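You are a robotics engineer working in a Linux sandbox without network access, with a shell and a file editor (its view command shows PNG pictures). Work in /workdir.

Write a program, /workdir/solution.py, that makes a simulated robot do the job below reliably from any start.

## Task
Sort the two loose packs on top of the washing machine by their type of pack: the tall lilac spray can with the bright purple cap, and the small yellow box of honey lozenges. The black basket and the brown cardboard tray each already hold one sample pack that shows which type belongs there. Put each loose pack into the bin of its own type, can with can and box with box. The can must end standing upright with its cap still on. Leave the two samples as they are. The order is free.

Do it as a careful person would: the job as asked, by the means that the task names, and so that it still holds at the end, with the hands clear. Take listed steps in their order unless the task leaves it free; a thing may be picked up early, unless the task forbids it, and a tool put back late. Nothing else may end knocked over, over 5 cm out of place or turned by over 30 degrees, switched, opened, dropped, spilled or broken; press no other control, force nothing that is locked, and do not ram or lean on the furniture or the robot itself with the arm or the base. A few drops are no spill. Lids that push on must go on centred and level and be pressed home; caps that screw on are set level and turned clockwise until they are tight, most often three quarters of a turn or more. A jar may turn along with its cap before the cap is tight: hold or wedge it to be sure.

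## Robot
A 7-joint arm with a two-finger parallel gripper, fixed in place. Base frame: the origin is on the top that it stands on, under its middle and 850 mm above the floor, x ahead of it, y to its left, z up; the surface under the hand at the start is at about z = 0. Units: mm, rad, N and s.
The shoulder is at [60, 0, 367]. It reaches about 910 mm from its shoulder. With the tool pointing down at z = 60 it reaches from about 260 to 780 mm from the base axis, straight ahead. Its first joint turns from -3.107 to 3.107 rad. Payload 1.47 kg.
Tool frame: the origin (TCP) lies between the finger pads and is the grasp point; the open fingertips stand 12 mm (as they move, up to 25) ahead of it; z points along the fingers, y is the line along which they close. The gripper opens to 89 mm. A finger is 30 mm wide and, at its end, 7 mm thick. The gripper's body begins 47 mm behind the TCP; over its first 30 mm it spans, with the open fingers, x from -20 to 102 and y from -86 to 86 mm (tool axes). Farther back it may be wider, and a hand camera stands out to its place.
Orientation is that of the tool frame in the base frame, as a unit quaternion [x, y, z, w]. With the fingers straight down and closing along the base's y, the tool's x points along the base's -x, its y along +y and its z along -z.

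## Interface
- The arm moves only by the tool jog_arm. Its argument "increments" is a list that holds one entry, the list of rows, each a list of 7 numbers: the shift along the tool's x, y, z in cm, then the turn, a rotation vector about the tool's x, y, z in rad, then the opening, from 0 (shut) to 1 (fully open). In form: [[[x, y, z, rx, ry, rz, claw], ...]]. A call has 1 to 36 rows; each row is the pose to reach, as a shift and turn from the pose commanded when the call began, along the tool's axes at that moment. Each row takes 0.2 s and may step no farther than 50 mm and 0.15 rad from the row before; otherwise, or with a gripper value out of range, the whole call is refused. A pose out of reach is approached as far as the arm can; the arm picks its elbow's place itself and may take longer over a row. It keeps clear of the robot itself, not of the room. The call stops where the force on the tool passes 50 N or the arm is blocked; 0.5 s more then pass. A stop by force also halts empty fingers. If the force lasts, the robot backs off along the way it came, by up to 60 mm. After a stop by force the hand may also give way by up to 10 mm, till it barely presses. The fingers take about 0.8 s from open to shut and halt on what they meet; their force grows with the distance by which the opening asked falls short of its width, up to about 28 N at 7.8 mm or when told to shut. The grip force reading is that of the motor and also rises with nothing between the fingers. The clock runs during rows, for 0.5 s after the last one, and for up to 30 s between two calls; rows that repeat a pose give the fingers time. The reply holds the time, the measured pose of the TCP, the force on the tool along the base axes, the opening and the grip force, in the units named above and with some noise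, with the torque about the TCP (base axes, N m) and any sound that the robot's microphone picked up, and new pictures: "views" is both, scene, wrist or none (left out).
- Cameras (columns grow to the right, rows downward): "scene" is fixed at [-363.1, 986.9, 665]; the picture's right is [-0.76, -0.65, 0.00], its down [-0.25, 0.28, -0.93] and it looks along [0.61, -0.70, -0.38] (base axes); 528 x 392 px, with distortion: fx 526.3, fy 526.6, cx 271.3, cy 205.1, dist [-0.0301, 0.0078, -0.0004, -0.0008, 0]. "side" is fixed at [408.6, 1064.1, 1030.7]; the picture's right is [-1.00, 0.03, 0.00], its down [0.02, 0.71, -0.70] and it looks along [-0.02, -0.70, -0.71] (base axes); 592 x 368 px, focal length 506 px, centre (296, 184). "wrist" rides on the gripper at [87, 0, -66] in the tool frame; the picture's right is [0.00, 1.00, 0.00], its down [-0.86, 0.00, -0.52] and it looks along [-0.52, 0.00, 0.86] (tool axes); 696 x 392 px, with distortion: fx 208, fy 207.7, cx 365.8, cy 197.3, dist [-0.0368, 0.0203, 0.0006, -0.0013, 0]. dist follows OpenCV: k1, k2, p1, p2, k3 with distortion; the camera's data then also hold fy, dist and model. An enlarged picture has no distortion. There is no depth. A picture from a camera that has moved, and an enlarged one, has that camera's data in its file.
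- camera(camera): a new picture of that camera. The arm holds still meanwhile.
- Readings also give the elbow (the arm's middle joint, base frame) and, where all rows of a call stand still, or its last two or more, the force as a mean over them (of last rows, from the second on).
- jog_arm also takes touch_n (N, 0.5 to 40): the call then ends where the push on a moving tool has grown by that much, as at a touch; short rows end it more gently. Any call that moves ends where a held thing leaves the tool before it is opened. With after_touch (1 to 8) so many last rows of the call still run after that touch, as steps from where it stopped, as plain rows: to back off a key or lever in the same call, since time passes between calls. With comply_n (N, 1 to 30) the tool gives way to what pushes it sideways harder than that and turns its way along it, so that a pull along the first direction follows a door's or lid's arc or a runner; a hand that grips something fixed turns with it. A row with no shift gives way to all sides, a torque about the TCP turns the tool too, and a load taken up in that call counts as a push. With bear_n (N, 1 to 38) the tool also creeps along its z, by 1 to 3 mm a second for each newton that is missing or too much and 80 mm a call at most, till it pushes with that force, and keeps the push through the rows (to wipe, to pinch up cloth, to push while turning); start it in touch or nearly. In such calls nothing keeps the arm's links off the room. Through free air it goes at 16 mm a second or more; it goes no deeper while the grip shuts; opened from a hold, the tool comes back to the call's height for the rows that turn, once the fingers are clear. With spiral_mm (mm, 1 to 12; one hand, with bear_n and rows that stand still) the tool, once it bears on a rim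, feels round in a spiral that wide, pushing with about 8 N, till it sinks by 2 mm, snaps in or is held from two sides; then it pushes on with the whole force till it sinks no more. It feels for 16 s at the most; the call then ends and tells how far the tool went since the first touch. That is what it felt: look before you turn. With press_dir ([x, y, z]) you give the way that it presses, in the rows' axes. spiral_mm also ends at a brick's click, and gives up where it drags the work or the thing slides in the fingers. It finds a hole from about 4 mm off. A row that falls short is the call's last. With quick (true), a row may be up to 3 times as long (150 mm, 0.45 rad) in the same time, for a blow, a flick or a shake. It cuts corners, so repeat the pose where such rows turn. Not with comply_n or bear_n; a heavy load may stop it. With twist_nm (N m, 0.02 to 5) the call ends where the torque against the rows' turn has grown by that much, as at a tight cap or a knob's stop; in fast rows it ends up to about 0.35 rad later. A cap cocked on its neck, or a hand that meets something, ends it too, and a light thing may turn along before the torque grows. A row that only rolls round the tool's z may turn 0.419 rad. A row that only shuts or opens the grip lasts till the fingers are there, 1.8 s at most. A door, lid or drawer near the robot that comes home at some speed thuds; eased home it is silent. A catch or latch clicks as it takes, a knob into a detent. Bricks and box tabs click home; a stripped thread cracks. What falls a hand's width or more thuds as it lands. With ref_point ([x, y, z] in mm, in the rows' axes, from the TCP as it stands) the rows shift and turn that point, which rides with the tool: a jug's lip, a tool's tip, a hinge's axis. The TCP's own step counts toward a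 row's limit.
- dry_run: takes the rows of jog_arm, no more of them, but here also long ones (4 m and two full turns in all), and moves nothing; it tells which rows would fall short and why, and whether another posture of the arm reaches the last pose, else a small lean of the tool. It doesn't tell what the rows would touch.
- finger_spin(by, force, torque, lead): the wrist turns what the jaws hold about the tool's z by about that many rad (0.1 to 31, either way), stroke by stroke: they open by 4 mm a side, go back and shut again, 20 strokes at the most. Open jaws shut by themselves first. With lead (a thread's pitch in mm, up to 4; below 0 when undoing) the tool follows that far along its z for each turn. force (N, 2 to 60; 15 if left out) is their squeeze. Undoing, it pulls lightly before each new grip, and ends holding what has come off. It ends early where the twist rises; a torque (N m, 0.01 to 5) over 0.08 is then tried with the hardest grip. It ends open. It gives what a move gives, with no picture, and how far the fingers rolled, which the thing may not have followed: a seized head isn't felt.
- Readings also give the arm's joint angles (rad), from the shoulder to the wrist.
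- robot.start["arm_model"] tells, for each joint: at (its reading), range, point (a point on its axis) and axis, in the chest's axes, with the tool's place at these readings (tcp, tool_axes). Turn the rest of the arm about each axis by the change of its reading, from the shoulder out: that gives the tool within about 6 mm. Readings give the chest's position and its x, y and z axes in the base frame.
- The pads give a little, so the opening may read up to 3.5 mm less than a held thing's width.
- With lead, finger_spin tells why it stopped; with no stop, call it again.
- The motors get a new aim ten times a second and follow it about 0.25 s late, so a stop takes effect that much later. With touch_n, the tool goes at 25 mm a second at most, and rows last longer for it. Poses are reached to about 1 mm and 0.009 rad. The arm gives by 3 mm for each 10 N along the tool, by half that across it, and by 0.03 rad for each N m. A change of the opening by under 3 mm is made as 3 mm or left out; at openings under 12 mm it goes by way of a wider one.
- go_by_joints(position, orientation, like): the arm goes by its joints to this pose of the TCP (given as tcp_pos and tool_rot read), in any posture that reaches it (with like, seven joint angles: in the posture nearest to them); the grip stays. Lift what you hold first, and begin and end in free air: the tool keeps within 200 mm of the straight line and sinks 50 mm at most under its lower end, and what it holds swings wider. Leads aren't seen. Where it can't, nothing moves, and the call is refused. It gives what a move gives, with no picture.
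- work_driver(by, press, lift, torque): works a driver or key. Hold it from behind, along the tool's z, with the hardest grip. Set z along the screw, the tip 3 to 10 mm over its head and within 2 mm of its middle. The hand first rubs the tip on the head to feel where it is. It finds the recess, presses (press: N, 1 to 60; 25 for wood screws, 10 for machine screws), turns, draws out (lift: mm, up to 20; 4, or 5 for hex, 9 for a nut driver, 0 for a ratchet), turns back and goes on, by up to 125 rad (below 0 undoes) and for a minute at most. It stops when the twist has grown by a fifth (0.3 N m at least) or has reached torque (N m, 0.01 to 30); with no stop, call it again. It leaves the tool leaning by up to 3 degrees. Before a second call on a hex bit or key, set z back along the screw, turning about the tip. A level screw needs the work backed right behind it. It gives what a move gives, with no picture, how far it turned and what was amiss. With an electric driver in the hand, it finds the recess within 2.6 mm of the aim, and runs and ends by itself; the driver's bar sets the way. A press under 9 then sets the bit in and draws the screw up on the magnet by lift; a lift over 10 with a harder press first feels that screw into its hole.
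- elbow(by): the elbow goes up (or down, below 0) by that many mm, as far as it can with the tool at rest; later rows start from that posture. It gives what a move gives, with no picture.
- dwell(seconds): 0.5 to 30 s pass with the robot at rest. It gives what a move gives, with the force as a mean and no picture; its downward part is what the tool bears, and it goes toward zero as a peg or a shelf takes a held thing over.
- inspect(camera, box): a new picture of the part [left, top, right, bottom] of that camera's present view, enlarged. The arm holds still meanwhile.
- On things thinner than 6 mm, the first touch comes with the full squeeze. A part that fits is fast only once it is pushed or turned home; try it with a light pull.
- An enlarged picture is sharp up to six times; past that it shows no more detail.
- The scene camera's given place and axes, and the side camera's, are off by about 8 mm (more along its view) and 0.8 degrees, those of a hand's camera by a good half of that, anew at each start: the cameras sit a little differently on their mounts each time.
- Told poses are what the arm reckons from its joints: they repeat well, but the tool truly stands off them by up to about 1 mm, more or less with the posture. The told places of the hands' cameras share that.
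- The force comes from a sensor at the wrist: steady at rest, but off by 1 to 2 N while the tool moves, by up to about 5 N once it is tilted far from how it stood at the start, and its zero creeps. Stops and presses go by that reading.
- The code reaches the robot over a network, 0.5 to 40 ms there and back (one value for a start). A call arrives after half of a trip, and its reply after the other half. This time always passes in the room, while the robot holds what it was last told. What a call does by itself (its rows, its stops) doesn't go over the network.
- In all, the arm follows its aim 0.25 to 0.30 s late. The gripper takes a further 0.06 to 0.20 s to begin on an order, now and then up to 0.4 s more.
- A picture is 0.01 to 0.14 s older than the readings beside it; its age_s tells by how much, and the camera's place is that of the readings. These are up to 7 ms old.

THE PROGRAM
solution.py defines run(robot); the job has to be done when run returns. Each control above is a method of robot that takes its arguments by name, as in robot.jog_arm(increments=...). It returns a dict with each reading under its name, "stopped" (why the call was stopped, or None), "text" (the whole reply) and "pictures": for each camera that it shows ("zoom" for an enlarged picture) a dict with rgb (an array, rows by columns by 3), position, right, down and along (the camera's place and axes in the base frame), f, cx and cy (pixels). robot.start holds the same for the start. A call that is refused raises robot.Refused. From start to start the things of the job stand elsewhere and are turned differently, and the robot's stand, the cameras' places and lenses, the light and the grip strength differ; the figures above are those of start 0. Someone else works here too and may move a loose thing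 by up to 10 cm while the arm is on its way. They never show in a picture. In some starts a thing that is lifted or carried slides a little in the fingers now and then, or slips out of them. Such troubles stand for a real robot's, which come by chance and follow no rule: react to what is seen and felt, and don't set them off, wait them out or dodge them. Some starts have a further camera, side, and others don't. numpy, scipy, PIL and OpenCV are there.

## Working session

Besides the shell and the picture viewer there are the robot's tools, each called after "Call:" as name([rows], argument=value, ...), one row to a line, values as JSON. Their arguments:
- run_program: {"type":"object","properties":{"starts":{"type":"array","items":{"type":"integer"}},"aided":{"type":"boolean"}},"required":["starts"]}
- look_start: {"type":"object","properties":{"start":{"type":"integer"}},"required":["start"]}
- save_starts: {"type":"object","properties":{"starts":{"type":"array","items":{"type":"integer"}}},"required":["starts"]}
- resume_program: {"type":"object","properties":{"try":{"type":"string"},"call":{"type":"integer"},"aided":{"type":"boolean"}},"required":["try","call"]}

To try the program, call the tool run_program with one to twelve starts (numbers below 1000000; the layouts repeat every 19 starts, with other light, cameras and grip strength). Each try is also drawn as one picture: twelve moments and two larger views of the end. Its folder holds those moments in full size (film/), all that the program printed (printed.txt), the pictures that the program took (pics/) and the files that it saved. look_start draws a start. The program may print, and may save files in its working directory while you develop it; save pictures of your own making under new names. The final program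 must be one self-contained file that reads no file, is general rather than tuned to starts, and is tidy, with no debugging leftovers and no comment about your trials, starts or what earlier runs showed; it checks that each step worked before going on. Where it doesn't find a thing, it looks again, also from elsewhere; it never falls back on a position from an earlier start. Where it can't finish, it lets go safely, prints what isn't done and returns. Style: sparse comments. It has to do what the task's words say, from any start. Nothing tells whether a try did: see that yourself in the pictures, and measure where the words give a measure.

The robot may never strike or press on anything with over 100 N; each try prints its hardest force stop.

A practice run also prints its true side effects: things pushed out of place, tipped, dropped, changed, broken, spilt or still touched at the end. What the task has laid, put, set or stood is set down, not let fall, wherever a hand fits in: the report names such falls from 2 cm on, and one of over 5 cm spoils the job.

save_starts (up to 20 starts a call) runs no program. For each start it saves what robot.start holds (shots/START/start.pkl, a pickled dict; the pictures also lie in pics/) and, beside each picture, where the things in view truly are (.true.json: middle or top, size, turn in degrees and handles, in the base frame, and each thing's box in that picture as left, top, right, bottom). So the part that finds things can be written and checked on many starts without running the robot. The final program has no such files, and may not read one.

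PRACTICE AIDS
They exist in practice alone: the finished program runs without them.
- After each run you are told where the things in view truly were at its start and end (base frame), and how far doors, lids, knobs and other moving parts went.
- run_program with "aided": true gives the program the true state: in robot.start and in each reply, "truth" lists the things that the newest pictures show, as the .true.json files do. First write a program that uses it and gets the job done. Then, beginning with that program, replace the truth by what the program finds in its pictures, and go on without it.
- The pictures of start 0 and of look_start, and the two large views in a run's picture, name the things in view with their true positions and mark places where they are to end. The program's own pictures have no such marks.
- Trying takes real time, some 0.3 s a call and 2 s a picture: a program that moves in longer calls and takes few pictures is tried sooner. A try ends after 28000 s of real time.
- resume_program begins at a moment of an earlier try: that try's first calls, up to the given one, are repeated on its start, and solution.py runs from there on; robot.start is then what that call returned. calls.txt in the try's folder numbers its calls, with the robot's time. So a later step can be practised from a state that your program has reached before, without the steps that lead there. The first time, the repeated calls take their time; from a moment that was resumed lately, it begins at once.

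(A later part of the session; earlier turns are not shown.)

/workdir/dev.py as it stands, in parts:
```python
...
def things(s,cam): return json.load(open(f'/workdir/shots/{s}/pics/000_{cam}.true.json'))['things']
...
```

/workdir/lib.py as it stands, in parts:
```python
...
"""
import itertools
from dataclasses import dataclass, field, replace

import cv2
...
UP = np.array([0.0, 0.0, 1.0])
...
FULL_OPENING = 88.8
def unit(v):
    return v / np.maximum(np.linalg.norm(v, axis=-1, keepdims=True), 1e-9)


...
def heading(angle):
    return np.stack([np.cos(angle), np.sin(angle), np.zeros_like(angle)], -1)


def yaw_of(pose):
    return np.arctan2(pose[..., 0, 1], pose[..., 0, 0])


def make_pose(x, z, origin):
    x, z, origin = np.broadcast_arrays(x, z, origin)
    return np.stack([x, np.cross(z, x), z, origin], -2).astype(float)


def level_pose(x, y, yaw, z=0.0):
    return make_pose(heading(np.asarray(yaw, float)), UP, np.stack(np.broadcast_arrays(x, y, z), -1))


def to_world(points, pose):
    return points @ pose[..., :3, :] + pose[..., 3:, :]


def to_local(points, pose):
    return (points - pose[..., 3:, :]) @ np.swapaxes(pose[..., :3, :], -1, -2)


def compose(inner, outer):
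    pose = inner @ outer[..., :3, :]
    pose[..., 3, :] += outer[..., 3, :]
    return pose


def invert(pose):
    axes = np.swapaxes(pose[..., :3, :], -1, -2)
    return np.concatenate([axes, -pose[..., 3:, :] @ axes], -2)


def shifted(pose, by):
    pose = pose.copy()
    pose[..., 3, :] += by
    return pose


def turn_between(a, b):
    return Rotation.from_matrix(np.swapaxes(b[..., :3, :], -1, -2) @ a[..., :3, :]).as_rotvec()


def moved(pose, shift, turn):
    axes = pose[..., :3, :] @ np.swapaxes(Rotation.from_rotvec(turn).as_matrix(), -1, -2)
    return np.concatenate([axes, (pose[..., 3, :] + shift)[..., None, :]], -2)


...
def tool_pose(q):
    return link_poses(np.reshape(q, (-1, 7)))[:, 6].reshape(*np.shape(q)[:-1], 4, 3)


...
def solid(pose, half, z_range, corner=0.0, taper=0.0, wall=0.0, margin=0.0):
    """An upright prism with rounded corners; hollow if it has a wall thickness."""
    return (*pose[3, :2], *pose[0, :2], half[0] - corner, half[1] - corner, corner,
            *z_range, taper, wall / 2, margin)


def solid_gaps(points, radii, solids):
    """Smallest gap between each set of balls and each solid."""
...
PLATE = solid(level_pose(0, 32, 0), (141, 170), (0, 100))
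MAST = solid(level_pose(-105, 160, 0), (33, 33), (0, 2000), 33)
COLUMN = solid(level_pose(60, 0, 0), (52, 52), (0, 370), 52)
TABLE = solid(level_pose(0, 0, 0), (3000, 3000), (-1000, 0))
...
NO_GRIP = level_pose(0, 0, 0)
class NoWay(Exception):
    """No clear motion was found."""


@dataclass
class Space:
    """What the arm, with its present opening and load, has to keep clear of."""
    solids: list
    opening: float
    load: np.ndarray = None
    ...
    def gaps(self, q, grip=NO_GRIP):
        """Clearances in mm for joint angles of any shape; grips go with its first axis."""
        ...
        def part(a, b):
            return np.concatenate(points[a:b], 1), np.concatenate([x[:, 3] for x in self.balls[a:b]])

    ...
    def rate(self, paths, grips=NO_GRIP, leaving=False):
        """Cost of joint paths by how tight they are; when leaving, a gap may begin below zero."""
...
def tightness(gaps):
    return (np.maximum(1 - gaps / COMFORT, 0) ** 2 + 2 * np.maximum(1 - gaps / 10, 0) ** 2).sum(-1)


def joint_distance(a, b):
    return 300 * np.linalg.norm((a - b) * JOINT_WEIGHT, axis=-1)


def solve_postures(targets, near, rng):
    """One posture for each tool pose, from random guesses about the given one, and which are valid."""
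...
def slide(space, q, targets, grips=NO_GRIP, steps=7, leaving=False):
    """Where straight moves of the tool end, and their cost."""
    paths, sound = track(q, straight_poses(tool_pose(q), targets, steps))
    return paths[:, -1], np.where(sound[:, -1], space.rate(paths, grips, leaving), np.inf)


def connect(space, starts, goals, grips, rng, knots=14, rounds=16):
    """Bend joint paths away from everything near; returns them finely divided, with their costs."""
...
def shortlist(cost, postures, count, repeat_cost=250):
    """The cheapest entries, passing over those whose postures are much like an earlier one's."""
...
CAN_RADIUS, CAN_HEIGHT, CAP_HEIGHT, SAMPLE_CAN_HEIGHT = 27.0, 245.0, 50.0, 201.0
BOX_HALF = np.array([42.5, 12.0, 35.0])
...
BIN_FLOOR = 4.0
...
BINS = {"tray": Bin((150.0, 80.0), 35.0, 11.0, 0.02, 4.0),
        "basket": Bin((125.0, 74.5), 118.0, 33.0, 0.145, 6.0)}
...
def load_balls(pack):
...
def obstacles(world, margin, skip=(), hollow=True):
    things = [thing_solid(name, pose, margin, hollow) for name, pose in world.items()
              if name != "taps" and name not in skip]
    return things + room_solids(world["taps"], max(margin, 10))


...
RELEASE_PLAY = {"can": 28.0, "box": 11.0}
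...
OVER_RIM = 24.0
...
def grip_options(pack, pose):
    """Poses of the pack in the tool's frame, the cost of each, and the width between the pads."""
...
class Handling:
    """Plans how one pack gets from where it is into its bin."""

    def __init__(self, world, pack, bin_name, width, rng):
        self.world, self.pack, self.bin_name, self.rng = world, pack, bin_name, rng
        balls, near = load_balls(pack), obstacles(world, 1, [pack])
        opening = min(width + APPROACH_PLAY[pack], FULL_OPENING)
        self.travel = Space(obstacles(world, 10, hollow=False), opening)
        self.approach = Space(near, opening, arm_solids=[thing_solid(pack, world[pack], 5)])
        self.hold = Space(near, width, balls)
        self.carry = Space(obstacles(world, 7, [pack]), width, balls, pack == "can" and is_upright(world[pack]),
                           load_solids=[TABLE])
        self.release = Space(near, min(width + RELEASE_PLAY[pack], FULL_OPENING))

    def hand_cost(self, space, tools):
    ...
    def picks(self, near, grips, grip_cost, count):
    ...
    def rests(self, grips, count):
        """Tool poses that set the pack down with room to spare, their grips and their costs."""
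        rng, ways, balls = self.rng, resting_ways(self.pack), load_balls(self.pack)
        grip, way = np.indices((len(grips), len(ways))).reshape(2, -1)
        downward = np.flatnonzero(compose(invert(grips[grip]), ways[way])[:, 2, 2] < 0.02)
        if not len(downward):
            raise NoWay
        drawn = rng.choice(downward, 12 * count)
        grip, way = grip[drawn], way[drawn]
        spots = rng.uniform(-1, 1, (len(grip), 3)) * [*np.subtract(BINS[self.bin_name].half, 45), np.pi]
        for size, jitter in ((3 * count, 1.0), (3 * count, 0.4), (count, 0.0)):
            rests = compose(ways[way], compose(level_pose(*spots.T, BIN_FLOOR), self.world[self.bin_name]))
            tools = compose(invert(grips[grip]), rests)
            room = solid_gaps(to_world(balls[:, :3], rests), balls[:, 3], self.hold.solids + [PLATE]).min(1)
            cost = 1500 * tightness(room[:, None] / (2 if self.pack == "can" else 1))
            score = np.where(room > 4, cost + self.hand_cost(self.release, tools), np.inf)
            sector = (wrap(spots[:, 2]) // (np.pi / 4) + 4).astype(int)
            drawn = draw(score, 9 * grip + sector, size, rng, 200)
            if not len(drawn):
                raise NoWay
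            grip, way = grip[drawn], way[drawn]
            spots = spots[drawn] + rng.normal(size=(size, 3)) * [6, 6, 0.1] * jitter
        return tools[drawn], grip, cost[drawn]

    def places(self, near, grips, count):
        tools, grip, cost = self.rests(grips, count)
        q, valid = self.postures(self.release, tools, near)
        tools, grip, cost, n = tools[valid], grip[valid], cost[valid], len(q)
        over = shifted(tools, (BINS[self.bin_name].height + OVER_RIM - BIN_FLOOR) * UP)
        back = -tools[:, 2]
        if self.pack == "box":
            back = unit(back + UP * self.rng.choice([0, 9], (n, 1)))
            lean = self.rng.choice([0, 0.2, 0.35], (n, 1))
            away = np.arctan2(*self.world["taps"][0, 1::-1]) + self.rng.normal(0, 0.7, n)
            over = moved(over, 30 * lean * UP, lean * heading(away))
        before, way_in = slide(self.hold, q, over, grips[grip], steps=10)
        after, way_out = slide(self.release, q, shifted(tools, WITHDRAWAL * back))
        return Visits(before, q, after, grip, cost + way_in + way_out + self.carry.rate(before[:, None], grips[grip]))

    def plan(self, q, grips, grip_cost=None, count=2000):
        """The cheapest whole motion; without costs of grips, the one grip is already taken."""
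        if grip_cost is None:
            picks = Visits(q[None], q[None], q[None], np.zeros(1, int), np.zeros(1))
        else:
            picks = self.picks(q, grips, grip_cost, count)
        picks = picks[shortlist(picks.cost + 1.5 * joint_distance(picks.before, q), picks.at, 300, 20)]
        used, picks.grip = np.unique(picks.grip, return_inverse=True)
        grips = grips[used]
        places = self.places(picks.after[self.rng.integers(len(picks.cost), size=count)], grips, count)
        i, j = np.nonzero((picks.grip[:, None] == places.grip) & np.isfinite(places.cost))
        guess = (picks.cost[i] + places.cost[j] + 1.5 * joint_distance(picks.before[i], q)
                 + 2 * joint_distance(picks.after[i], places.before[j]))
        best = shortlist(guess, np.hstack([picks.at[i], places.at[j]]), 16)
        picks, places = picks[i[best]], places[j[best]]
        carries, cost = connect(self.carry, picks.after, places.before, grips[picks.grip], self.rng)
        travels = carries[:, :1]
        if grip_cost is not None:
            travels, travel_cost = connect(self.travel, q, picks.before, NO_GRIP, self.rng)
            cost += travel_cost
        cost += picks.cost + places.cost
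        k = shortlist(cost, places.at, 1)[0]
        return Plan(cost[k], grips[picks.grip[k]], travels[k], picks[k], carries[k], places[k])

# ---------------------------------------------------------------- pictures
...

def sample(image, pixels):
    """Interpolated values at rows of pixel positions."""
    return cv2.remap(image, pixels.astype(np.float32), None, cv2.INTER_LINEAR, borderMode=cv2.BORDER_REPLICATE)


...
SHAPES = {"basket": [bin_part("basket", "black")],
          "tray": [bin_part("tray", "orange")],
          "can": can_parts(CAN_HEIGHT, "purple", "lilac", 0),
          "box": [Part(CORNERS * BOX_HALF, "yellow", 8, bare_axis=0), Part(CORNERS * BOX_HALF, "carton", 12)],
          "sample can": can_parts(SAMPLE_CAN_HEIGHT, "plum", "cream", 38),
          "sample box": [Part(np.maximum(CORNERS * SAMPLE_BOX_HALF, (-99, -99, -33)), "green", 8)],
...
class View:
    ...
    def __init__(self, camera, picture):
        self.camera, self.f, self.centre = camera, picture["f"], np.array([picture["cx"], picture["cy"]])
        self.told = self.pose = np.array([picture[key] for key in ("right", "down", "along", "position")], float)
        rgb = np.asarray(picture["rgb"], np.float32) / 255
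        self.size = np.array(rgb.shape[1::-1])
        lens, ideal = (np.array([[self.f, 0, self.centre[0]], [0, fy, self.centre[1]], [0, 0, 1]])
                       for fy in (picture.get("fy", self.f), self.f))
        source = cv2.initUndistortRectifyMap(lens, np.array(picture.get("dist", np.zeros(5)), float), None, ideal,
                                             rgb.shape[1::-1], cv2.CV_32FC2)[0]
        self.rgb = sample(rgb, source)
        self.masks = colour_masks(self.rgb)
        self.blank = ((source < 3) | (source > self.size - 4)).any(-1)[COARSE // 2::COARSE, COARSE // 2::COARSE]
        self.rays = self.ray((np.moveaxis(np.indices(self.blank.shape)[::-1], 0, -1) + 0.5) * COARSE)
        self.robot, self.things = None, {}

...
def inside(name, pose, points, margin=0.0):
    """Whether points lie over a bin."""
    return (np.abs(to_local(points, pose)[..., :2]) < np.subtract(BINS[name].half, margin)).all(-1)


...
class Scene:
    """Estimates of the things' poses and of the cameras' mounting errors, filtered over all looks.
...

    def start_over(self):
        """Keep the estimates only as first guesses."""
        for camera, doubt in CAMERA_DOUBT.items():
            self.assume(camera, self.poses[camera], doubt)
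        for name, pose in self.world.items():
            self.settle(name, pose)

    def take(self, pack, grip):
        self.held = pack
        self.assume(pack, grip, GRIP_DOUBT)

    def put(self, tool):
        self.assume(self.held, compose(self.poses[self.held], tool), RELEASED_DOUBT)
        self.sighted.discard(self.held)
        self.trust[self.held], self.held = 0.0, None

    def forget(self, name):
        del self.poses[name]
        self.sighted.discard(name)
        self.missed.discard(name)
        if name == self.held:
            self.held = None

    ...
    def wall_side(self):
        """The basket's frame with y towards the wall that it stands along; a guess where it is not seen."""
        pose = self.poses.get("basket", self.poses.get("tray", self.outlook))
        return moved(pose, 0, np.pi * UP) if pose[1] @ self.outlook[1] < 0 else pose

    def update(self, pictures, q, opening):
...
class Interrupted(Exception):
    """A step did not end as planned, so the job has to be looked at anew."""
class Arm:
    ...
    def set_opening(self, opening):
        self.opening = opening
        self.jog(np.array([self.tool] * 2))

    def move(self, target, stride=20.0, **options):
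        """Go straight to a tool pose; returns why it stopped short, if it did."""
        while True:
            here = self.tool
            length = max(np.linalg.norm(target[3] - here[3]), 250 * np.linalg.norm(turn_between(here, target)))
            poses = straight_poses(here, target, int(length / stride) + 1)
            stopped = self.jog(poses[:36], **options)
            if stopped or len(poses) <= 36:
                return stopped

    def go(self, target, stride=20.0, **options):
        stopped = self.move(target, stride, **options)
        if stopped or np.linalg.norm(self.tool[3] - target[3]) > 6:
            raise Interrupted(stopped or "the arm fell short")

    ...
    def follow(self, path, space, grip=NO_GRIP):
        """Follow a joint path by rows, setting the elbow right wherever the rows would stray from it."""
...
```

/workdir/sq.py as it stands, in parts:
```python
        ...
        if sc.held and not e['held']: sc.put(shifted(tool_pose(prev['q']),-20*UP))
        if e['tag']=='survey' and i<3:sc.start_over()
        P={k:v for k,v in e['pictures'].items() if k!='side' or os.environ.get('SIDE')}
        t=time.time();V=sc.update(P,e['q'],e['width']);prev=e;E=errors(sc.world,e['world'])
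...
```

```bash
cd /workdir && export OMP_NUM_THREADS=1 OPENBLAS_NUM_THREADS=1 && python - <<'E'
def rep(a,b):
    global s
    assert s.count(a)==1,(s.count(a),a)
    s=s.replace(a,b)
s=open('src/c_sight.py').read()
i=s.index("    def start_over(self):");j=s.index("    def take(self")
s=s[:i]+s[j:]
open('src/c_sight.py','w').write(s)
s=open('sq.py').read()
rep("        if e['tag']=='survey' and i<3:sc.start_over()\n","")
open('sq.py','w').write(s)

s=open('src/b_world.py').read()
rep('''@dataclass
class Plan:
    cost: float
''','''@dataclass
class Plan:
    handling: "Handling"
    cost: float
''')
rep('''    """Plans how one pack gets from where it is into its bin."""

    def __init__(self, world, pack, bin_name, width, rng):
        self.world, self.pack, self.bin_name, self.rng = world, pack, bin_name, rng
        balls, near = load_balls(pack), obstacles(world, 1, [pack])
''','''    """Plans how one pack gets from where it is into a bin, or onto the washer's free top."""

    def __init__(self, world, pack, site, width, rng):
        self.world, self.pack, self.site, self.width, self.rng = world, pack, site, width, rng
        if site in BINS:
            self.floor, self.half = shifted(world[site], BIN_FLOOR * UP), BINS[site].half
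            self.rise = BINS[site].height + OVER_RIM - BIN_FLOOR
        else:
            self.floor, self.half, self.rise = compose(level_pose(0, -330, 0), world["taps"]), (260, 210), 50
        balls, near = load_balls(pack), obstacles(world, 1, [pack])
''')
rep('''[*np.subtract(BINS[self.bin_name].half, 45), np.pi]''','''[*np.subtract(self.half, 45), np.pi]
        solids = obstacles(self.world, 1, [self.pack], hollow=self.site in BINS) + [PLATE]''')
rep('''compose(level_pose(*spots.T, BIN_FLOOR), self.world[self.bin_name]))''','''compose(level_pose(*spots.T), self.floor))''')
rep('''balls[:, 3], self.hold.solids + [PLATE]).min(1)''','''balls[:, 3], solids).min(1)
            room = np.minimum(room, (self.half - np.abs(spots[:, :2])).min(1))''')
rep('''(BINS[self.bin_name].height + OVER_RIM - BIN_FLOOR) * UP''','''self.rise * UP''')
rep('''        return Plan(cost[k], grips[picks.grip[k]], travels[k], picks[k], carries[k], places[k])
''','''        return Plan(self, cost[k], grips[picks.grip[k]], travels[k], picks[k], carries[k], places[k])

    def descent(self, q, grip, way, withdrawal, count=300):
        """The pack's poses on its way down, moved a little to where the latest estimates leave most room."""
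        jitter = self.rng.normal(size=(count, 4)) * (6, 6, 0, 0.06) * self.rng.uniform(0, 1, (count, 1))
        way = [moved(pose, jitter[:, :3], jitter[:, 3:] * UP) for pose in way]
        q, cost = np.array([q] * count), 10 * np.linalg.norm(jitter, axis=1)
        for poses in way:
            tools = compose(invert(grip), poses)
            q, step_cost = slide(self.hold, q, tools, grip, leaving=True)
            cost += step_cost
        cost += slide(self.release, q, shifted(tools, withdrawal), leaving=True)[1]
        best = shortlist(cost, q, 1)[0]
        return [poses[best] for poses in way]
''')
rep("np.arctan2(*self.world[\"taps\"][0, 1::-1])","yaw_of(self.world[\"taps\"])")
s+='''

def way_out(world, held, q, width, rng, count=600):
    """The end of a straight move that brings the hand clear of everything; None if it is clear already."""
    load = load_balls(held) if held else None
    grip = compose(world[held], invert(tool_pose(q))) if held else NO_GRIP
    near = Space(obstacles(world, 1, [held]), width, load, load_solids=[TABLE])
    free = Space(obstacles(world, 10, [held], hollow=False), width if held else FULL_OPENING, load, load_solids=[TABLE])
    if free.gaps(q[None], grip).min() > 6:
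        return None
    tool = tool_pose(q)
    biases = np.array([0 * UP, 30 * UP, -30 * tool[2], 3 * UP, -3 * tool[2]])
    directions = unit(biases[rng.integers(len(biases), size=count)] + rng.normal(size=(count, 3)) * (1, 1, 0.4))
    targets = shifted(np.array([tool] * count), directions * rng.uniform(20, 170, (count, 1)))
    ends, cost = slide(near, np.array([q] * count), targets, grip, steps=12, leaving=True)
    cost += 3000 * tightness(free.gaps(ends, grip) - 8)
    return targets[np.argmin(cost)] if np.isfinite(cost).any() else None


def way_to_view(solids, q, opening, mount, points, worth, earlier, rng, count=1500):
    """A path to a posture from which the wrist camera sees as much of the points' worth as it can."""
    space = Space(solids, opening)
    slope = rng.uniform(0.7, 1.55, (count, 1))
    along = heading(rng.uniform(-np.pi, np.pi, count)) * np.cos(slope) - UP * np.sin(slope)
    aim = np.average(points, 0, worth) + rng.normal(size=(count, 3)) * (60, 60, 0)
    cameras = make_pose(unit(np.cross(along, rng.normal(size=(count, 3)))), along,
                        aim - along * rng.uniform(280, 480, (count, 1)))
    goals, valid = solve_postures(compose(invert(mount), cameras), q, rng)
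    goals, cameras = goals[valid], cameras[valid]
    if not len(goals):
        raise NoWay
    x, y, z = np.moveaxis(to_local(points, cameras), -1, 0)
    framed = (np.abs(x) < 1.3 * z) & (y > -0.8 * z) & (y < np.where(np.abs(x) < 0.3 * z, 0.6, 0.15) * z)
    sights = points[:, None] + np.linspace(0.1, 0.8, 12)[:, None] * (cameras[:, None, None, 3] - points[:, None])
    blocked = solid_gaps(sights.reshape(-1, 12, 3), np.zeros(12), [PLATE, COLUMN, MAST]).min(1) < 10
    cost = -(framed & ~blocked.reshape(framed.shape)) @ worth
    for position in earlier:
        cost += 10 * np.maximum(200 - np.linalg.norm(cameras[:, 3] - position, axis=1), 0)
    best = shortlist(cost + space.rate(goals[:, None]) + 1.5 * joint_distance(goals, q), goals, 10)
    paths, path_cost = connect(space, q, goals[best], NO_GRIP, rng)
    return paths[shortlist(cost[best] + path_cost, goals[best], 1)[0]], space
'''
rep("cost = -(framed & ~blocked.reshape(framed.shape)) @ worth","cost = (framed & ~blocked.reshape(framed.shape)) @ -worth")
open('src/b_world.py','w').write(s)
E
cat > src/e_job.py <<'E'


# ---------------------------------------------------------------- the job

PACKS = ("box", "can")
SQUEEZE = {"box": 3.5, "can": 9.0}
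HOVER = 22.0
MOST_STEPS = 24
MOST_SEARCHES = 4


def differs(a, b, shift, turn):
    return np.linalg.norm(a[3] - b[3]) > shift or np.linalg.norm(turn_between(a, b)) > turn


def lowest_point(pack, pose):
    if pack == "can":
        return pose[3, 2] - CAN_HEIGHT / 2 * abs(pose[2, 2]) - CAN_RADIUS * np.hypot(*pose[2, :2])
    return pose[3, 2] - np.abs(pose[:3, 2]) @ BOX_HALF


class Job:
    def __init__(self, robot):
        self.robot, self.arm, self.rng = robot, Arm(robot), np.random.default_rng(0)
        pictures = robot.start["pictures"]
        self.cameras = [camera for camera in ("scene", "side", "wrist") if camera in pictures]
        self.scene = Scene(pictures["scene"], self.rng)
        self.mount = compose(camera_pose(pictures["wrist"]), invert(self.arm.tool))
        self.viewpoints, self.held_width = [], None
        self.scene.update(pictures, self.arm.q, self.arm.width)

    # -------- knowing where things are

    def look(self):
        pictures = {camera: self.robot.camera(camera=camera)["pictures"][camera] for camera in self.cameras}
        self.scene.update(pictures, self.arm.q, self.arm.width)

    @property
    def world(self):
        """What has been seen; unseen taps are taken to be right behind the bins."""
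        return {"taps": compose(level_pose(-160, 75, 0), self.scene.wall_side())} | self.scene.world

    def known(self, name):
        return name in self.scene.poses and name not in self.scene.missed

    def bin_for(self, pack):
        world = self.world
        for other, name in itertools.product(sorted(PACKS, key=lambda p: p != pack), BINS):
            sample_name = "sample " + other
            if sample_name in world and name in world and inside(name, world[name], world[sample_name][3:])[0]:
                return name if other == pack else next(b for b in BINS if b != name)
        return None

    def is_sorted(self, pack):
        name, world = self.bin_for(pack), self.world
        if pack == self.scene.held or not self.known(pack) or name not in world:
            return False
        pose = world[pack]
        return inside(name, world[name], pose[3:], 15)[0] and (pack == "box" or pose[2, 2] > 0.99)

    def survey(self, wanted):
        """Look down on the washer from a new place, most of all at the wanted things."""
        self.get_clear()
        world, points, worth = self.world, [], []
        for name in SHAPES:
            if self.known(name):
                marks = np.concatenate([part.points for part in SHAPES[name]])
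                marks = to_world(marks[self.rng.integers(len(marks), size=8)], world[name])
            elif name == "taps":
                marks = to_world(self.rng.uniform((-70, 0, 170), (70, 220, 170), (8, 3)), world["taps"])
            else:
                marks = to_world(self.rng.uniform((-280, -560, 30), (280, -40, 90), (8, 3)), world["taps"])
            points += list(marks)
            worth += [250.0 if name in wanted else 80.0] * 8
        solids = obstacles(world, 15 if self.viewpoints else 30, hollow=False)
        if not all(self.known(name) for name in ("can", "basket")) or "sample can" not in world:
            solids.append(solid(compose(level_pose(0, -300, 0), world["taps"]), (330, 330), (0, CAN_HEIGHT)))
        path, space = way_to_view(solids, self.arm.q, self.arm.width, self.mount, np.array(points), np.array(worth),
                                  self.viewpoints, self.rng)
        self.arm.follow(path, space)
        self.viewpoints.append(compose(self.mount, self.arm.tool)[3])
        self.look()

    def find(self, names):
        """Look from further places until the wrist camera has borne out the named things."""
        for _ in range(MOST_SEARCHES):
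            wanted = [name for name in names if name not in self.scene.sighted or not self.known(name)]
            if not wanted:
                return
            self.survey(wanted)

    def check_unchanged(self, plan):
        world, planned = self.world, plan.handling.world
        if self.scene.held:
            self.check_grip()
            if differs(self.scene.poses[self.scene.held], plan.grip, 12, 0.15):
                raise Interrupted("the pack has slid in the fingers")
        elif not self.known(plan.handling.pack):
            raise Interrupted("the pack is not where it was")
        for name in set(world) - {self.scene.held}:
            if name not in planned or differs(world[name], planned[name], 14, 0.2):
                raise Interrupted(f"the {name} is not where it was")

    def check_grip(self):
        if abs(self.arm.width - self.held_width) > 5 or self.arm.width < self.arm.opening + 1.2:
            raise Interrupted("the pack is not between the pads")

    # -------- planning

    def best_plan(self, pack, site, world, q, tries=3):
        if pack == self.scene.held:
            grips, costs, width = self.scene.poses[pack][None], None, self.held_width
        else:
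            grips, costs, width = grip_options(pack, world[pack])
        handling, plans = Handling(world, pack, site, width, self.rng), []
        for attempt in range(3 * tries):
            if len(plans) >= tries and min(plan.cost for plan in plans) < 2500 * attempt:
                break
            with suppress(NoWay):
                plans.append(handling.plan(q, grips, costs))
        return min(plans, key=lambda plan: plan.cost, default=None)

    def choose(self, packs):
        """The next transfer: the box first unless the can is in its way, by way of the washer's top if need be."""
        world, q = self.world, self.arm.q
        first = self.best_plan(packs[0], self.bin_for(packs[0]), world, q)
        if len(packs) > 1 and (first is None or first.cost > 7000):
            other = self.best_plan(packs[1], self.bin_for(packs[1]), world, q)
            if other:
                later = world | {packs[1]: compose(other.grip, tool_pose(other.place.at))}
                second = self.best_plan(packs[0], self.bin_for(packs[0]), later, other.place.after)
                if first is None or (second and second.cost < 0.7 * first.cost):
                    return other
        if first is None or first.cost > 25000:
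            detour = self.best_plan(packs[0], "washer", world, q)
            if detour and (first is None or detour.cost < 0.3 * first.cost):
                return detour
        if first is None:
            raise NoWay
        return first

    # -------- acting

    def get_clear(self):
        for _ in range(2):
            target = way_out(self.world, self.scene.held, self.arm.q, self.arm.width, self.rng)
            if target is None:
                return
            self.arm.go(target, 12)

    def travel(self, plan, path, space):
        """Follow a planned path, with looks on the way in case something has moved or slid."""
        steps = np.linalg.norm(np.diff(tool_pose(path)[:, 3], axis=0), axis=1)
        left = np.append(np.cumsum(steps[::-1])[::-1], 0)
        stops = [np.argmax(left < length) for length in (750, 400, 130) if left[0] > length + 100]
        for first, last in itertools.pairwise([0, *stops, len(path) - 1]):
            self.arm.follow(path[first:last + 1], space, plan.grip)
            self.look()
            self.check_unchanged(plan)

    def pick(self, plan):
        arm, handling, pack = self.arm, plan.handling, plan.handling.pack
        arm.set_opening(handling.travel.opening)
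        self.travel(plan, plan.travel, handling.travel)
        relative = compose(tool_pose(plan.pick.at), invert(handling.world[pack]))
        for back in (45, 0):
            target = compose(relative, self.world[pack])
            arm.go(shifted(target, -back * target[2]), 8, touch_n=8)
            self.look()
            self.check_unchanged(plan)
        target = compose(relative, self.world[pack])
        if differs(target, arm.tool, 1.5, 0.03):
            arm.go(target, 5)
        arm.set_opening(handling.width - SQUEEZE[pack])
        self.held_width = handling.width
        self.scene.take(pack, plan.grip)
        self.check_grip()
        arm.go(shifted(arm.tool, tool_pose(plan.pick.after)[3] - tool_pose(plan.pick.at)[3]), 12)
        self.look()
        self.check_unchanged(plan)

    def place(self, plan):
        arm, pack = self.arm, plan.handling.pack
        self.travel(plan, plan.carry, plan.handling.carry)
        over, rest = (compose(plan.grip, tool_pose(q)) for q in (plan.place.before, plan.place.at))
        withdrawal = tool_pose(plan.place.after)[3] - tool_pose(plan.place.at)[3]
        way = [over, shifted(rest, HOVER * UP), rest]
        for stage in range(2):
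            handling = Handling(self.world, pack, plan.handling.site, self.held_width, self.rng)
            grip = self.scene.poses[pack]
            way = handling.descent(arm.q, grip, way, withdrawal)
            for pose in way[:-1]:
                arm.go(compose(invert(grip), pose), 6, touch_n=5)
            way = way[-2:]
            if not stage:
                self.look()
                self.check_grip()
        self.touch_down(compose(invert(grip), way[-1]), handling.floor[3, 2])
        self.release(handling.release.opening)
        arm.go(shifted(arm.tool, withdrawal), 10)
        self.look()

    def touch_down(self, rest, floor):
        """Lower the pack until the floor bears it, and see that it stands as it should."""
        arm, pack = self.arm, self.scene.held
        if not arm.move(rest, 2, touch_n=3):
            arm.move(shifted(rest, -12 * UP), 1, touch_n=3)
        self.check_grip()
        if pack == "can" or arm.tool[3, 2] > rest[3, 2] + 4:
            self.look()
            if lowest_point(pack, self.world[pack]) > floor + 4:
                arm.move(shifted(arm.tool, (-15 - arm.tool[3, 2] + rest[3, 2]) * UP), 1, touch_n=4)
                self.check_grip()
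            if pack == "can" and self.world[pack][2, 2] < 0.995:
                raise Interrupted("the can leans in the fingers")

    def release(self, opening):
        tool = self.arm.tool
        self.arm.set_opening(opening)
        self.scene.put(tool)

    def recover(self):
        """After a step went wrong, see what is still in the hand and where everything is now."""
        if self.scene.held and self.arm.width < min(self.arm.opening + 1.2, self.held_width - 1.5):
            self.scene.forget(self.scene.held)
            self.arm.wait(2.0)
        self.look()

    def step(self):
        """Do the next transfer; returns False once there is nothing more to be done."""
        if self.scene.held:
            packs = [self.scene.held]
        else:
            if not self.viewpoints:
                self.survey(SHAPES)
                self.find(SHAPES)
            self.find([*PACKS, *BINS])
            packs = [pack for pack in PACKS if self.known(pack) and not self.is_sorted(pack)
                     and self.bin_for(pack) in self.world]
        if not packs:
            return False
        self.get_clear()
        plan = self.choose(packs)
        if not self.scene.held:
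            self.pick(plan)
        self.place(plan)
        return True

    def finish(self):
        if self.scene.held:
            self.arm.move(shifted(self.arm.tool, -400 * UP), 4, touch_n=3)
            self.release(self.arm.width + RELEASE_PLAY[self.scene.held])
        with suppress(Interrupted, NoWay):
            self.survey(PACKS)


def run(robot):
    job = Job(robot)
    for _ in range(MOST_STEPS):
        try:
            if not job.step():
                break
        except (Interrupted, NoWay, robot.Refused) as trouble:
            print("Looking again:", trouble)
            job.recover()
    job.finish()
    for pack in PACKS:
        print(f"The {pack} is in its bin." if job.is_sorted(pack) else f"Not done: the {pack} is not seen in its bin.")
E
python - <<'E'
def rep(a,b):
    global s
    assert s.count(a)==1,(s.count(a),a)
    s=s.replace(a,b)
s=open('src/c_sight.py').read()
rep('''        self.told = self.pose = np.array([picture[key] for key in ("right", "down", "along", "position")], float)
''','''        self.told = self.pose = camera_pose(picture)
''')
rep('''def sample(image''','''def camera_pose(picture):
    return np.array([picture[key] for key in ("right", "down", "along", "position")], float)


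def sample(image''')
open('src/c_sight.py','w').write(s)
s=open('src/a_arm.py').read()
rep("import itertools\nfrom dataclasses import dataclass, field, replace","import itertools\nfrom contextlib import suppress\nfrom dataclasses import dataclass, field")
rep('''    """No clear motion was found."""
''','''    def __str__(self):
        return "no clear motion was found"
''')
open('src/a_arm.py','w').write(s)
s=open('src/d_motion.py').read()
rep('''    def move(self''','''    def wait(self, seconds):
        self.reading = self.robot.dwell(seconds=seconds)

    def move(self''')
open('src/d_motion.py','w').write(s)
E
cat > trace.py <<'E'

# ---- development tracing
import pickle as _pk,time as _tm
_LOG=[];_OUT=[]
def _p(*a):_OUT.append(' '.join(str(x) for x in a))
_look=Job.look;_upd=Scene.update
def _update(s,pics,q,w):
    import sys
    before=dict(s.poses);V=_upd(s,pics,q,w);tag=sys._getframe(2).f_code.co_name
    J={k:{**v,'rgb':cv2.imencode('.jpg',v['rgb'],[1,96,cv2.IMWRITE_JPEG_SAMPLING_FACTOR,cv2.IMWRITE_JPEG_SAMPLING_FACTOR_444])[1]} for k,v in pics.items()}
    _LOG.append(dict(tag=tag,q=q,width=w,pictures=J,held=s.held,before=before,poses=dict(s.poses),world=s.world,missed=set(s.missed),sighted=set(s.sighted)))
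    ch=['%s%.0f'%(n,np.linalg.norm(s.poses[n][3]-before[n][3])) if n in before else '+'+n for n in SHAPES if n in s.poses and len(_LOG)>1 and (n not in before or np.linalg.norm(s.poses[n][3]-before[n][3])>5)]
    _p('look',len(_LOG)-1,tag,'tcp',tool_pose(q)[3].round(),'w',w,*ch,'missed',*s.missed,'unsighted',*(set(SHAPES)-s.sighted),('grip %s %s'%(s.poses[s.held][3].round(1),s.poses[s.held][2].round(2))) if s.held else '')
    return V
Scene.update=_update
_bp=Job.best_plan
def _best(s,pack,site,*a,**k):
    t=_tm.time();p=_bp(s,pack,site,*a,**k);_p('plan',pack,site,'%.0fs'%(_tm.time()-t),p and 'cost %.0f (%.0f %.0f)'%(p.cost,p.pick.cost,p.place.cost));return p
Job.best_plan=_best
_jog=Arm.jog
def _j(a,poses,**o):
    r=_jog(a,poses,**o)
    if r or len(poses)==2 and np.allclose(poses[0],poses[1]):_p('  jog t',a.reading['time'],a.tool[3].round(1),'aim',poses[-1][3].round(1),'w',a.width,a.reading['grasp_force'],'f',a.reading['force'],(r or '')[:60])
    return r
Arm.jog=_j
_rc=Job.recover
def _rec(s):
    import sys,traceback;_p('!!',sys.exc_info()[1],[f.name for f in traceback.extract_tb(sys.exc_info()[2])][2:]);_rc(s)
Job.recover=_rec
_run=run
def run(robot):
    if __NOSIDE__:robot.start['pictures'].pop('side',None)
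    try:_run(robot)
    finally:_pk.dump(_LOG,open('ulog.pkl','wb'));open('trace.txt','w').write('\n'.join(_OUT)+'\n')
E
cat > mk.sh <<'E'
cd /workdir; bash build.sh; (cat lib.py; sed "s/__NOSIDE__/${1:-0}/" trace.py) > solution.py; python -c "import solution"
E
mv trace.py tracing.txt; sed -i 's/trace.py/tracing.txt/' mk.sh; bash mk.sh; python --version; wc -l lib.py
```

```text
Python 3.13.15
1543 lib.py
```

Call:
run_program(starts=[1,0])

```text
start 1: the program ran to its end; ended at 170 s after 116 calls; force stops 0; side effects: none; picture: runs/011_start1/film.png
truly, at the start (base frame, mm): lozenge box middle [266.0, 70.0, 35.0], turned 179.0 degrees; black basket top [360.0, -111.0, 3.0], turned 180.0 degrees; air freshener can middle [550.0, 95.0, 106.0], turned -137.0 degrees; bulb tray top [660.0, -91.0, 3.0], turned 180.0 degrees; air freshener can cap middle [550.0, 95.0, 220.0], turned -137.0 degrees; toiletry basket middle [360.0, -111.0, 59.0], turned 180.0 degrees; face mask box middle [310.0, -136.0, 49.0], turned 180.0 degrees; disinfectant can cap middle [760.0, -91.0, 179.0], turned 180.0 degrees; wool wash bottle middle [467.0, -284.0, 623.0], turned -179.0 degrees; stain powder tub middle [354.0, -302.0, 586.0], turned 179.0 degrees; bulb tray middle [660.0, -91.0, 18.0], turned 180.0 degrees; disinfectant can middle [760.0, -91.0, 87.0], turned 180.0 degrees; washer cold valve middle [450.0, -404.0, 170.0], turned to 90.0 degrees (shut 0.0, open 90.0); fabric softener bottle middle [582.0, -287.0, 653.0], turned -178.0 degrees; washer hot valve middle [590.0, -404.0, 170.0], turned to 90.0 degrees (shut 0.0, open 90.0); stain powder tub cap middle [354.0, -302.0, 637.0], turned 179.0 degrees
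truly, at the end (base frame, mm): lozenge box middle [412.0, -107.0, 39.0], turned 140.0 degrees; air freshener can middle [605.0, -92.0, 110.0], turned -136.0 degrees; bulb tray top [660.0, -91.0, 3.0], turned 180.0 degrees; air freshener can cap middle [605.0, -92.0, 224.0], turned -136.0 degrees; disinfectant can cap middle [760.0, -91.0, 179.0], turned 180.0 degrees; disinfectant can middle [760.0, -91.0, 87.0], turned 180.0 degrees; fabric softener bottle middle [582.0, -287.0, 653.0], turned -178.0 degrees; fabric softener bottle middle [725.0, -284.0, 653.0], turned 178.0 degrees; wool wash bottle middle [467.0, -284.0, 623.0], turned -179.0 degrees; bulb tray middle [660.0, -91.0, 18.0], turned 180.0 degrees
truly, parts that move: washer cold valve turns from 0 (shut) to 90 (open) degrees: 90 at the start, 90 to 90 on the way, 90 at the end; washer hot valve turns from 0 (shut) to 90 (open) degrees: 90 at the start, 90 to 90 on the way, 90 at the end; washing machine soap drawer slides from 0 (shut) to 200 (open) mm: 0 at the start, 0 to 0 on the way, 0 at the end; washing machine program dial turns from 0 (shut) to 315 (open) degrees: 0 at the start, 0 to 0 on the way, 0 at the end; washing machine power button slides from 0 (shut) to 2 (open) mm: -0 at the start, -0 to -0 on the way, -0 at the end; washing machine start button slides from 0 (shut) to 2 (open) mm: -0 at the start, -0 to -0 on the way, -0 at the end; tumble dryer water tank slides from 0 (shut) to 200 (open) mm: 0 at the start, 0 to 0 on the way, 0 at the end; tumble dryer program dial turns from 0 (shut) to 315 (open) degrees: 0 at the start, 0 to 0 on the way, 0 at the end
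The box is in its bin.
The can is in its bin.

start 0: the program ran to its end; ended at 198 s after 138 calls; force stops 0; side effects: none; picture: runs/011_start0/film.png
truly, at the start (base frame, mm): lozenge box middle [233.0, 153.0, 35.0], turned 32.0 degrees; air freshener can middle [497.0, 288.0, 106.0], turned 24.0 degrees; bulb tray top [711.0, 222.0, 3.0], turned -135.0 degrees; air freshener can cap middle [497.0, 288.0, 220.0], turned 24.0 degrees; washing machine program dial middle [283.0, 459.0, -73.0], turned to 0.0 degrees (shut 0.0, open 315.0); washing machine power button middle [179.0, 344.0, -89.0], slid to -0.0 (shut 0.0, open 2.0); washing machine start button middle [105.0, 270.0, -89.0], slid to -0.0 (shut 0.0, open 2.0); toiletry basket middle [513.0, -4.0, 59.0], turned -135.0 degrees
truly, at the end (base frame, mm): lozenge box middle [552.0, 29.0, 39.0], turned 91.0 degrees; black basket top [513.0, -4.0, 3.0], turned -135.0 degrees; air freshener can middle [674.0, 179.0, 110.0], turned 20.0 degrees; bulb tray top [711.0, 222.0, 3.0], turned -135.0 degrees; air freshener can cap middle [674.0, 179.0, 224.0], turned 20.0 degrees; disinfectant can cap middle [782.0, 293.0, 179.0], turned -135.0 degrees; washer hot valve middle [738.0, 96.0, 170.0], turned to 90.0 degrees (shut 0.0, open 90.0); disinfectant can middle [782.0, 293.0, 87.0], turned -135.0 degrees; fabric softener bottle middle [650.0, 174.0, 653.0], turned -133.0 degrees; fabric softener bottle middle [749.0, 277.0, 653.0], turned -137.0 degrees; washer cold valve middle [639.0, -3.0, 170.0], turned to 90.0 degrees (shut 0.0, open 90.0); bulb tray middle [711.0, 222.0, 18.0], turned -135.0 degrees; wool wash bottle middle [567.0, 95.0, 623.0], turned -134.0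 degrees; wool wash bottle middle [619.0, 39.0, 623.0], turned -134.0 degrees; stain powder tub middle [500.0, 2.0, 586.0], turned -136.0 degrees; toiletry basket middle [513.0, -4.0, 59.0], turned -135.0 degrees
truly, parts that move: washing machine program dial turns from 0 (shut) to 315 (open) degrees: 0 at the start, 0 to 0 on the way, 0 at the end; washing machine power button slides from 0 (shut) to 2 (open) mm: -0 at the start, -0 to -0 on the way, -0 at the end; washing machine start button slides from 0 (shut) to 2 (open) mm: -0 at the start, -0 to -0 on the way, -0 at the end; tumble dryer water tank slides from 0 (shut) to 200 (open) mm: 0 at the start, 0 to 0 on the way, 0 at the end; washer cold valve turns from 0 (shut) to 90 (open) degrees: 90 at the start, 90 to 90 on the way, 90 at the end; washer hot valve turns from 0 (shut) to 90 (open) degrees: 90 at the start, 90 to 90 on the way, 90 at the end; washing machine soap drawer slides from 0 (shut) to 200 (open) mm: 0 at the start, 0 to 0 on the way, 0 at the end
Looking again: the held thing left the tool; the commanded pose is now the measured one
The box is in its bin.
The can is in its bin.
```

```bash
cd /workdir; cat runs/011_start0/trace.txt; ls runs/011_start0; du -sh runs/011_start0; df -h . | tail -1
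```

```text
look 0 run tcp [321. 315. 292.] w 88.7 missed unsighted sample can 
look 1 survey tcp [248. 258. 359.] w 88.7 missed unsighted 
plan box basket 7s cost 4872 (1421 2054)
  jog t 18.4 [248.1 257.3 359. ] aim [247.6 257.7 359. ] w 49.9 0.1 f [0.3, -0.2, -0.3] 
look 2 travel tcp [248. 235. 259.] w 49.9 missed unsighted 
look 3 travel tcp [229. 180. 151.] w 49.9 missed unsighted 
look 4 pick tcp [231. 166. 104.] w 49.9 missed unsighted 
look 5 pick tcp [234. 154.  61.] w 49.9 missed unsighted 
  jog t 41.0 [233.1 155.2  61.8] aim [233.8 154.2  61.4] w 23.5 8.5 f [0.8, 0.3, 3.1] 
look 6 pick tcp [233. 154. 106.] w 23.5 missed unsighted grip [-1.8 -0.3 24.8] [ 0.14  0.   -0.99]
!! the held thing left the tool; the commanded pose is now the measured one ['place', 'travel', 'follow', 'swivel']
look 7 recover tcp [355. 120. 197.] w 20.3 +box missed unsighted 
plan box basket 8s cost 4277 (1006 2116)
  jog t 68.8 [354.3 119.5 196.6] aim [355.1 119.9 197.3] w 50.5 0.1 f [-0.5, -0.2, -0.2] 
look 8 travel tcp [330.  84. 161.] w 50.5 missed unsighted 
look 9 pick tcp [323.  91. 110.] w 50.5 missed unsighted 
look 10 pick tcp [319.  99.  66.] w 50.5 missed unsighted 
  jog t 84.4 [319.8  98.8  66. ] aim [319.1  98.6  66.4] w 23.5 7.6 f [-0.3, -0.2, 1.8] 
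look 11 pick tcp [318.  99. 111.] w 23.5 missed unsighted grip [-2.3  2.  28.7] [ 0.16  0.   -0.99]
look 12 travel tcp [502. 124. 225.] w 23.5 missed unsighted grip [-1.1  0.5 29.9] [ 0.16  0.   -0.99]
look 13 travel tcp [553.  30. 217.] w 23.5 missed unsighted grip [-1.6 -0.9 29.9] [ 0.15 -0.01 -0.99]
look 14 place tcp [551.  31.  90.] w 23.5 missed unsighted grip [-2.7 -1.1 29.7] [ 0.16 -0.01 -0.99]
  jog t 125.3 [551.4  30.6  69.8] aim [551.2  30.4  67.9] w 23.5 8.0 f [-0.1, -0.4, -0.7] stopped in row 12: the force on the tool changed by as much 
  jog t 126.5 [551.4  30.6  69.8] aim [551.4  30.6  69.8] w 35.1 0.0 f [0.2, -0.6, 0.0] 
look 15 place tcp [551.  44. 162.] w 35.1 box5 missed unsighted 
plan can tray 7s cost 1133 (312 117)
  jog t 140.2 [551.2  44.1 161.4] aim [551.4  44.2 162.1] w 88.7 0.1 f [0.0, -0.9, -0.2] 
look 16 travel tcp [503. 349. 294.] w 88.7 missed unsighted 
look 17 travel tcp [457. 373. 199.] w 88.7 missed unsighted 
look 18 pick tcp [477. 329. 181.] w 88.7 missed unsighted 
look 19 pick tcp [497. 292. 167.] w 88.7 missed unsighted 
  jog t 165.9 [497.1 292.3 166.6] aim [497.1 292.3 166.6] w 53.9 22.8 f [-0.4, -1.1, 0.2] 
look 20 pick tcp [497. 291. 211.] w 53.9 missed unsighted grip [-39.3  -1.5  18.2] [ 0.95 -0.01 -0.32]
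look 21 travel tcp [675. 186. 226.] w 53.1 missed unsighted grip [-40.4  -1.3  19. ] [ 0.95 -0.01 -0.32]
look 22 place tcp [673. 184. 193.] w 53.1 missed unsighted grip [-39.9  -1.2  18.5] [ 0.95 -0.   -0.32]
  jog t 184.5 [673.2 182.2 171.7] aim [673.2 183.8 170.4] w 53.1 26.7 f [0.6, -0.8, -2.8] stopped in row 12: the force on the tool changed by as much 
look 23 touch_down tcp [673. 182. 172.] w 53.1 missed unsighted grip [-40.3  -1.2  18.4] [ 0.95 -0.   -0.32]
  jog t 188.3 [673.2 182.5 171.7] aim [673.2 182.2 171.7] w 81.5 0.0 f [0.0, -0.6, 0.0] 
look 24 place tcp [634. 260. 203.] w 81.5 missed unsighted 
look 25 survey tcp [637. 282. 335.] w 81.5 missed unsighted 
calls.txt
film
film.png
pics
printed.txt
solution.py
trace.txt
ulog.pkl
43M	runs/011_start0
/dev/vda        252G  2.4G   79G   3% /
```

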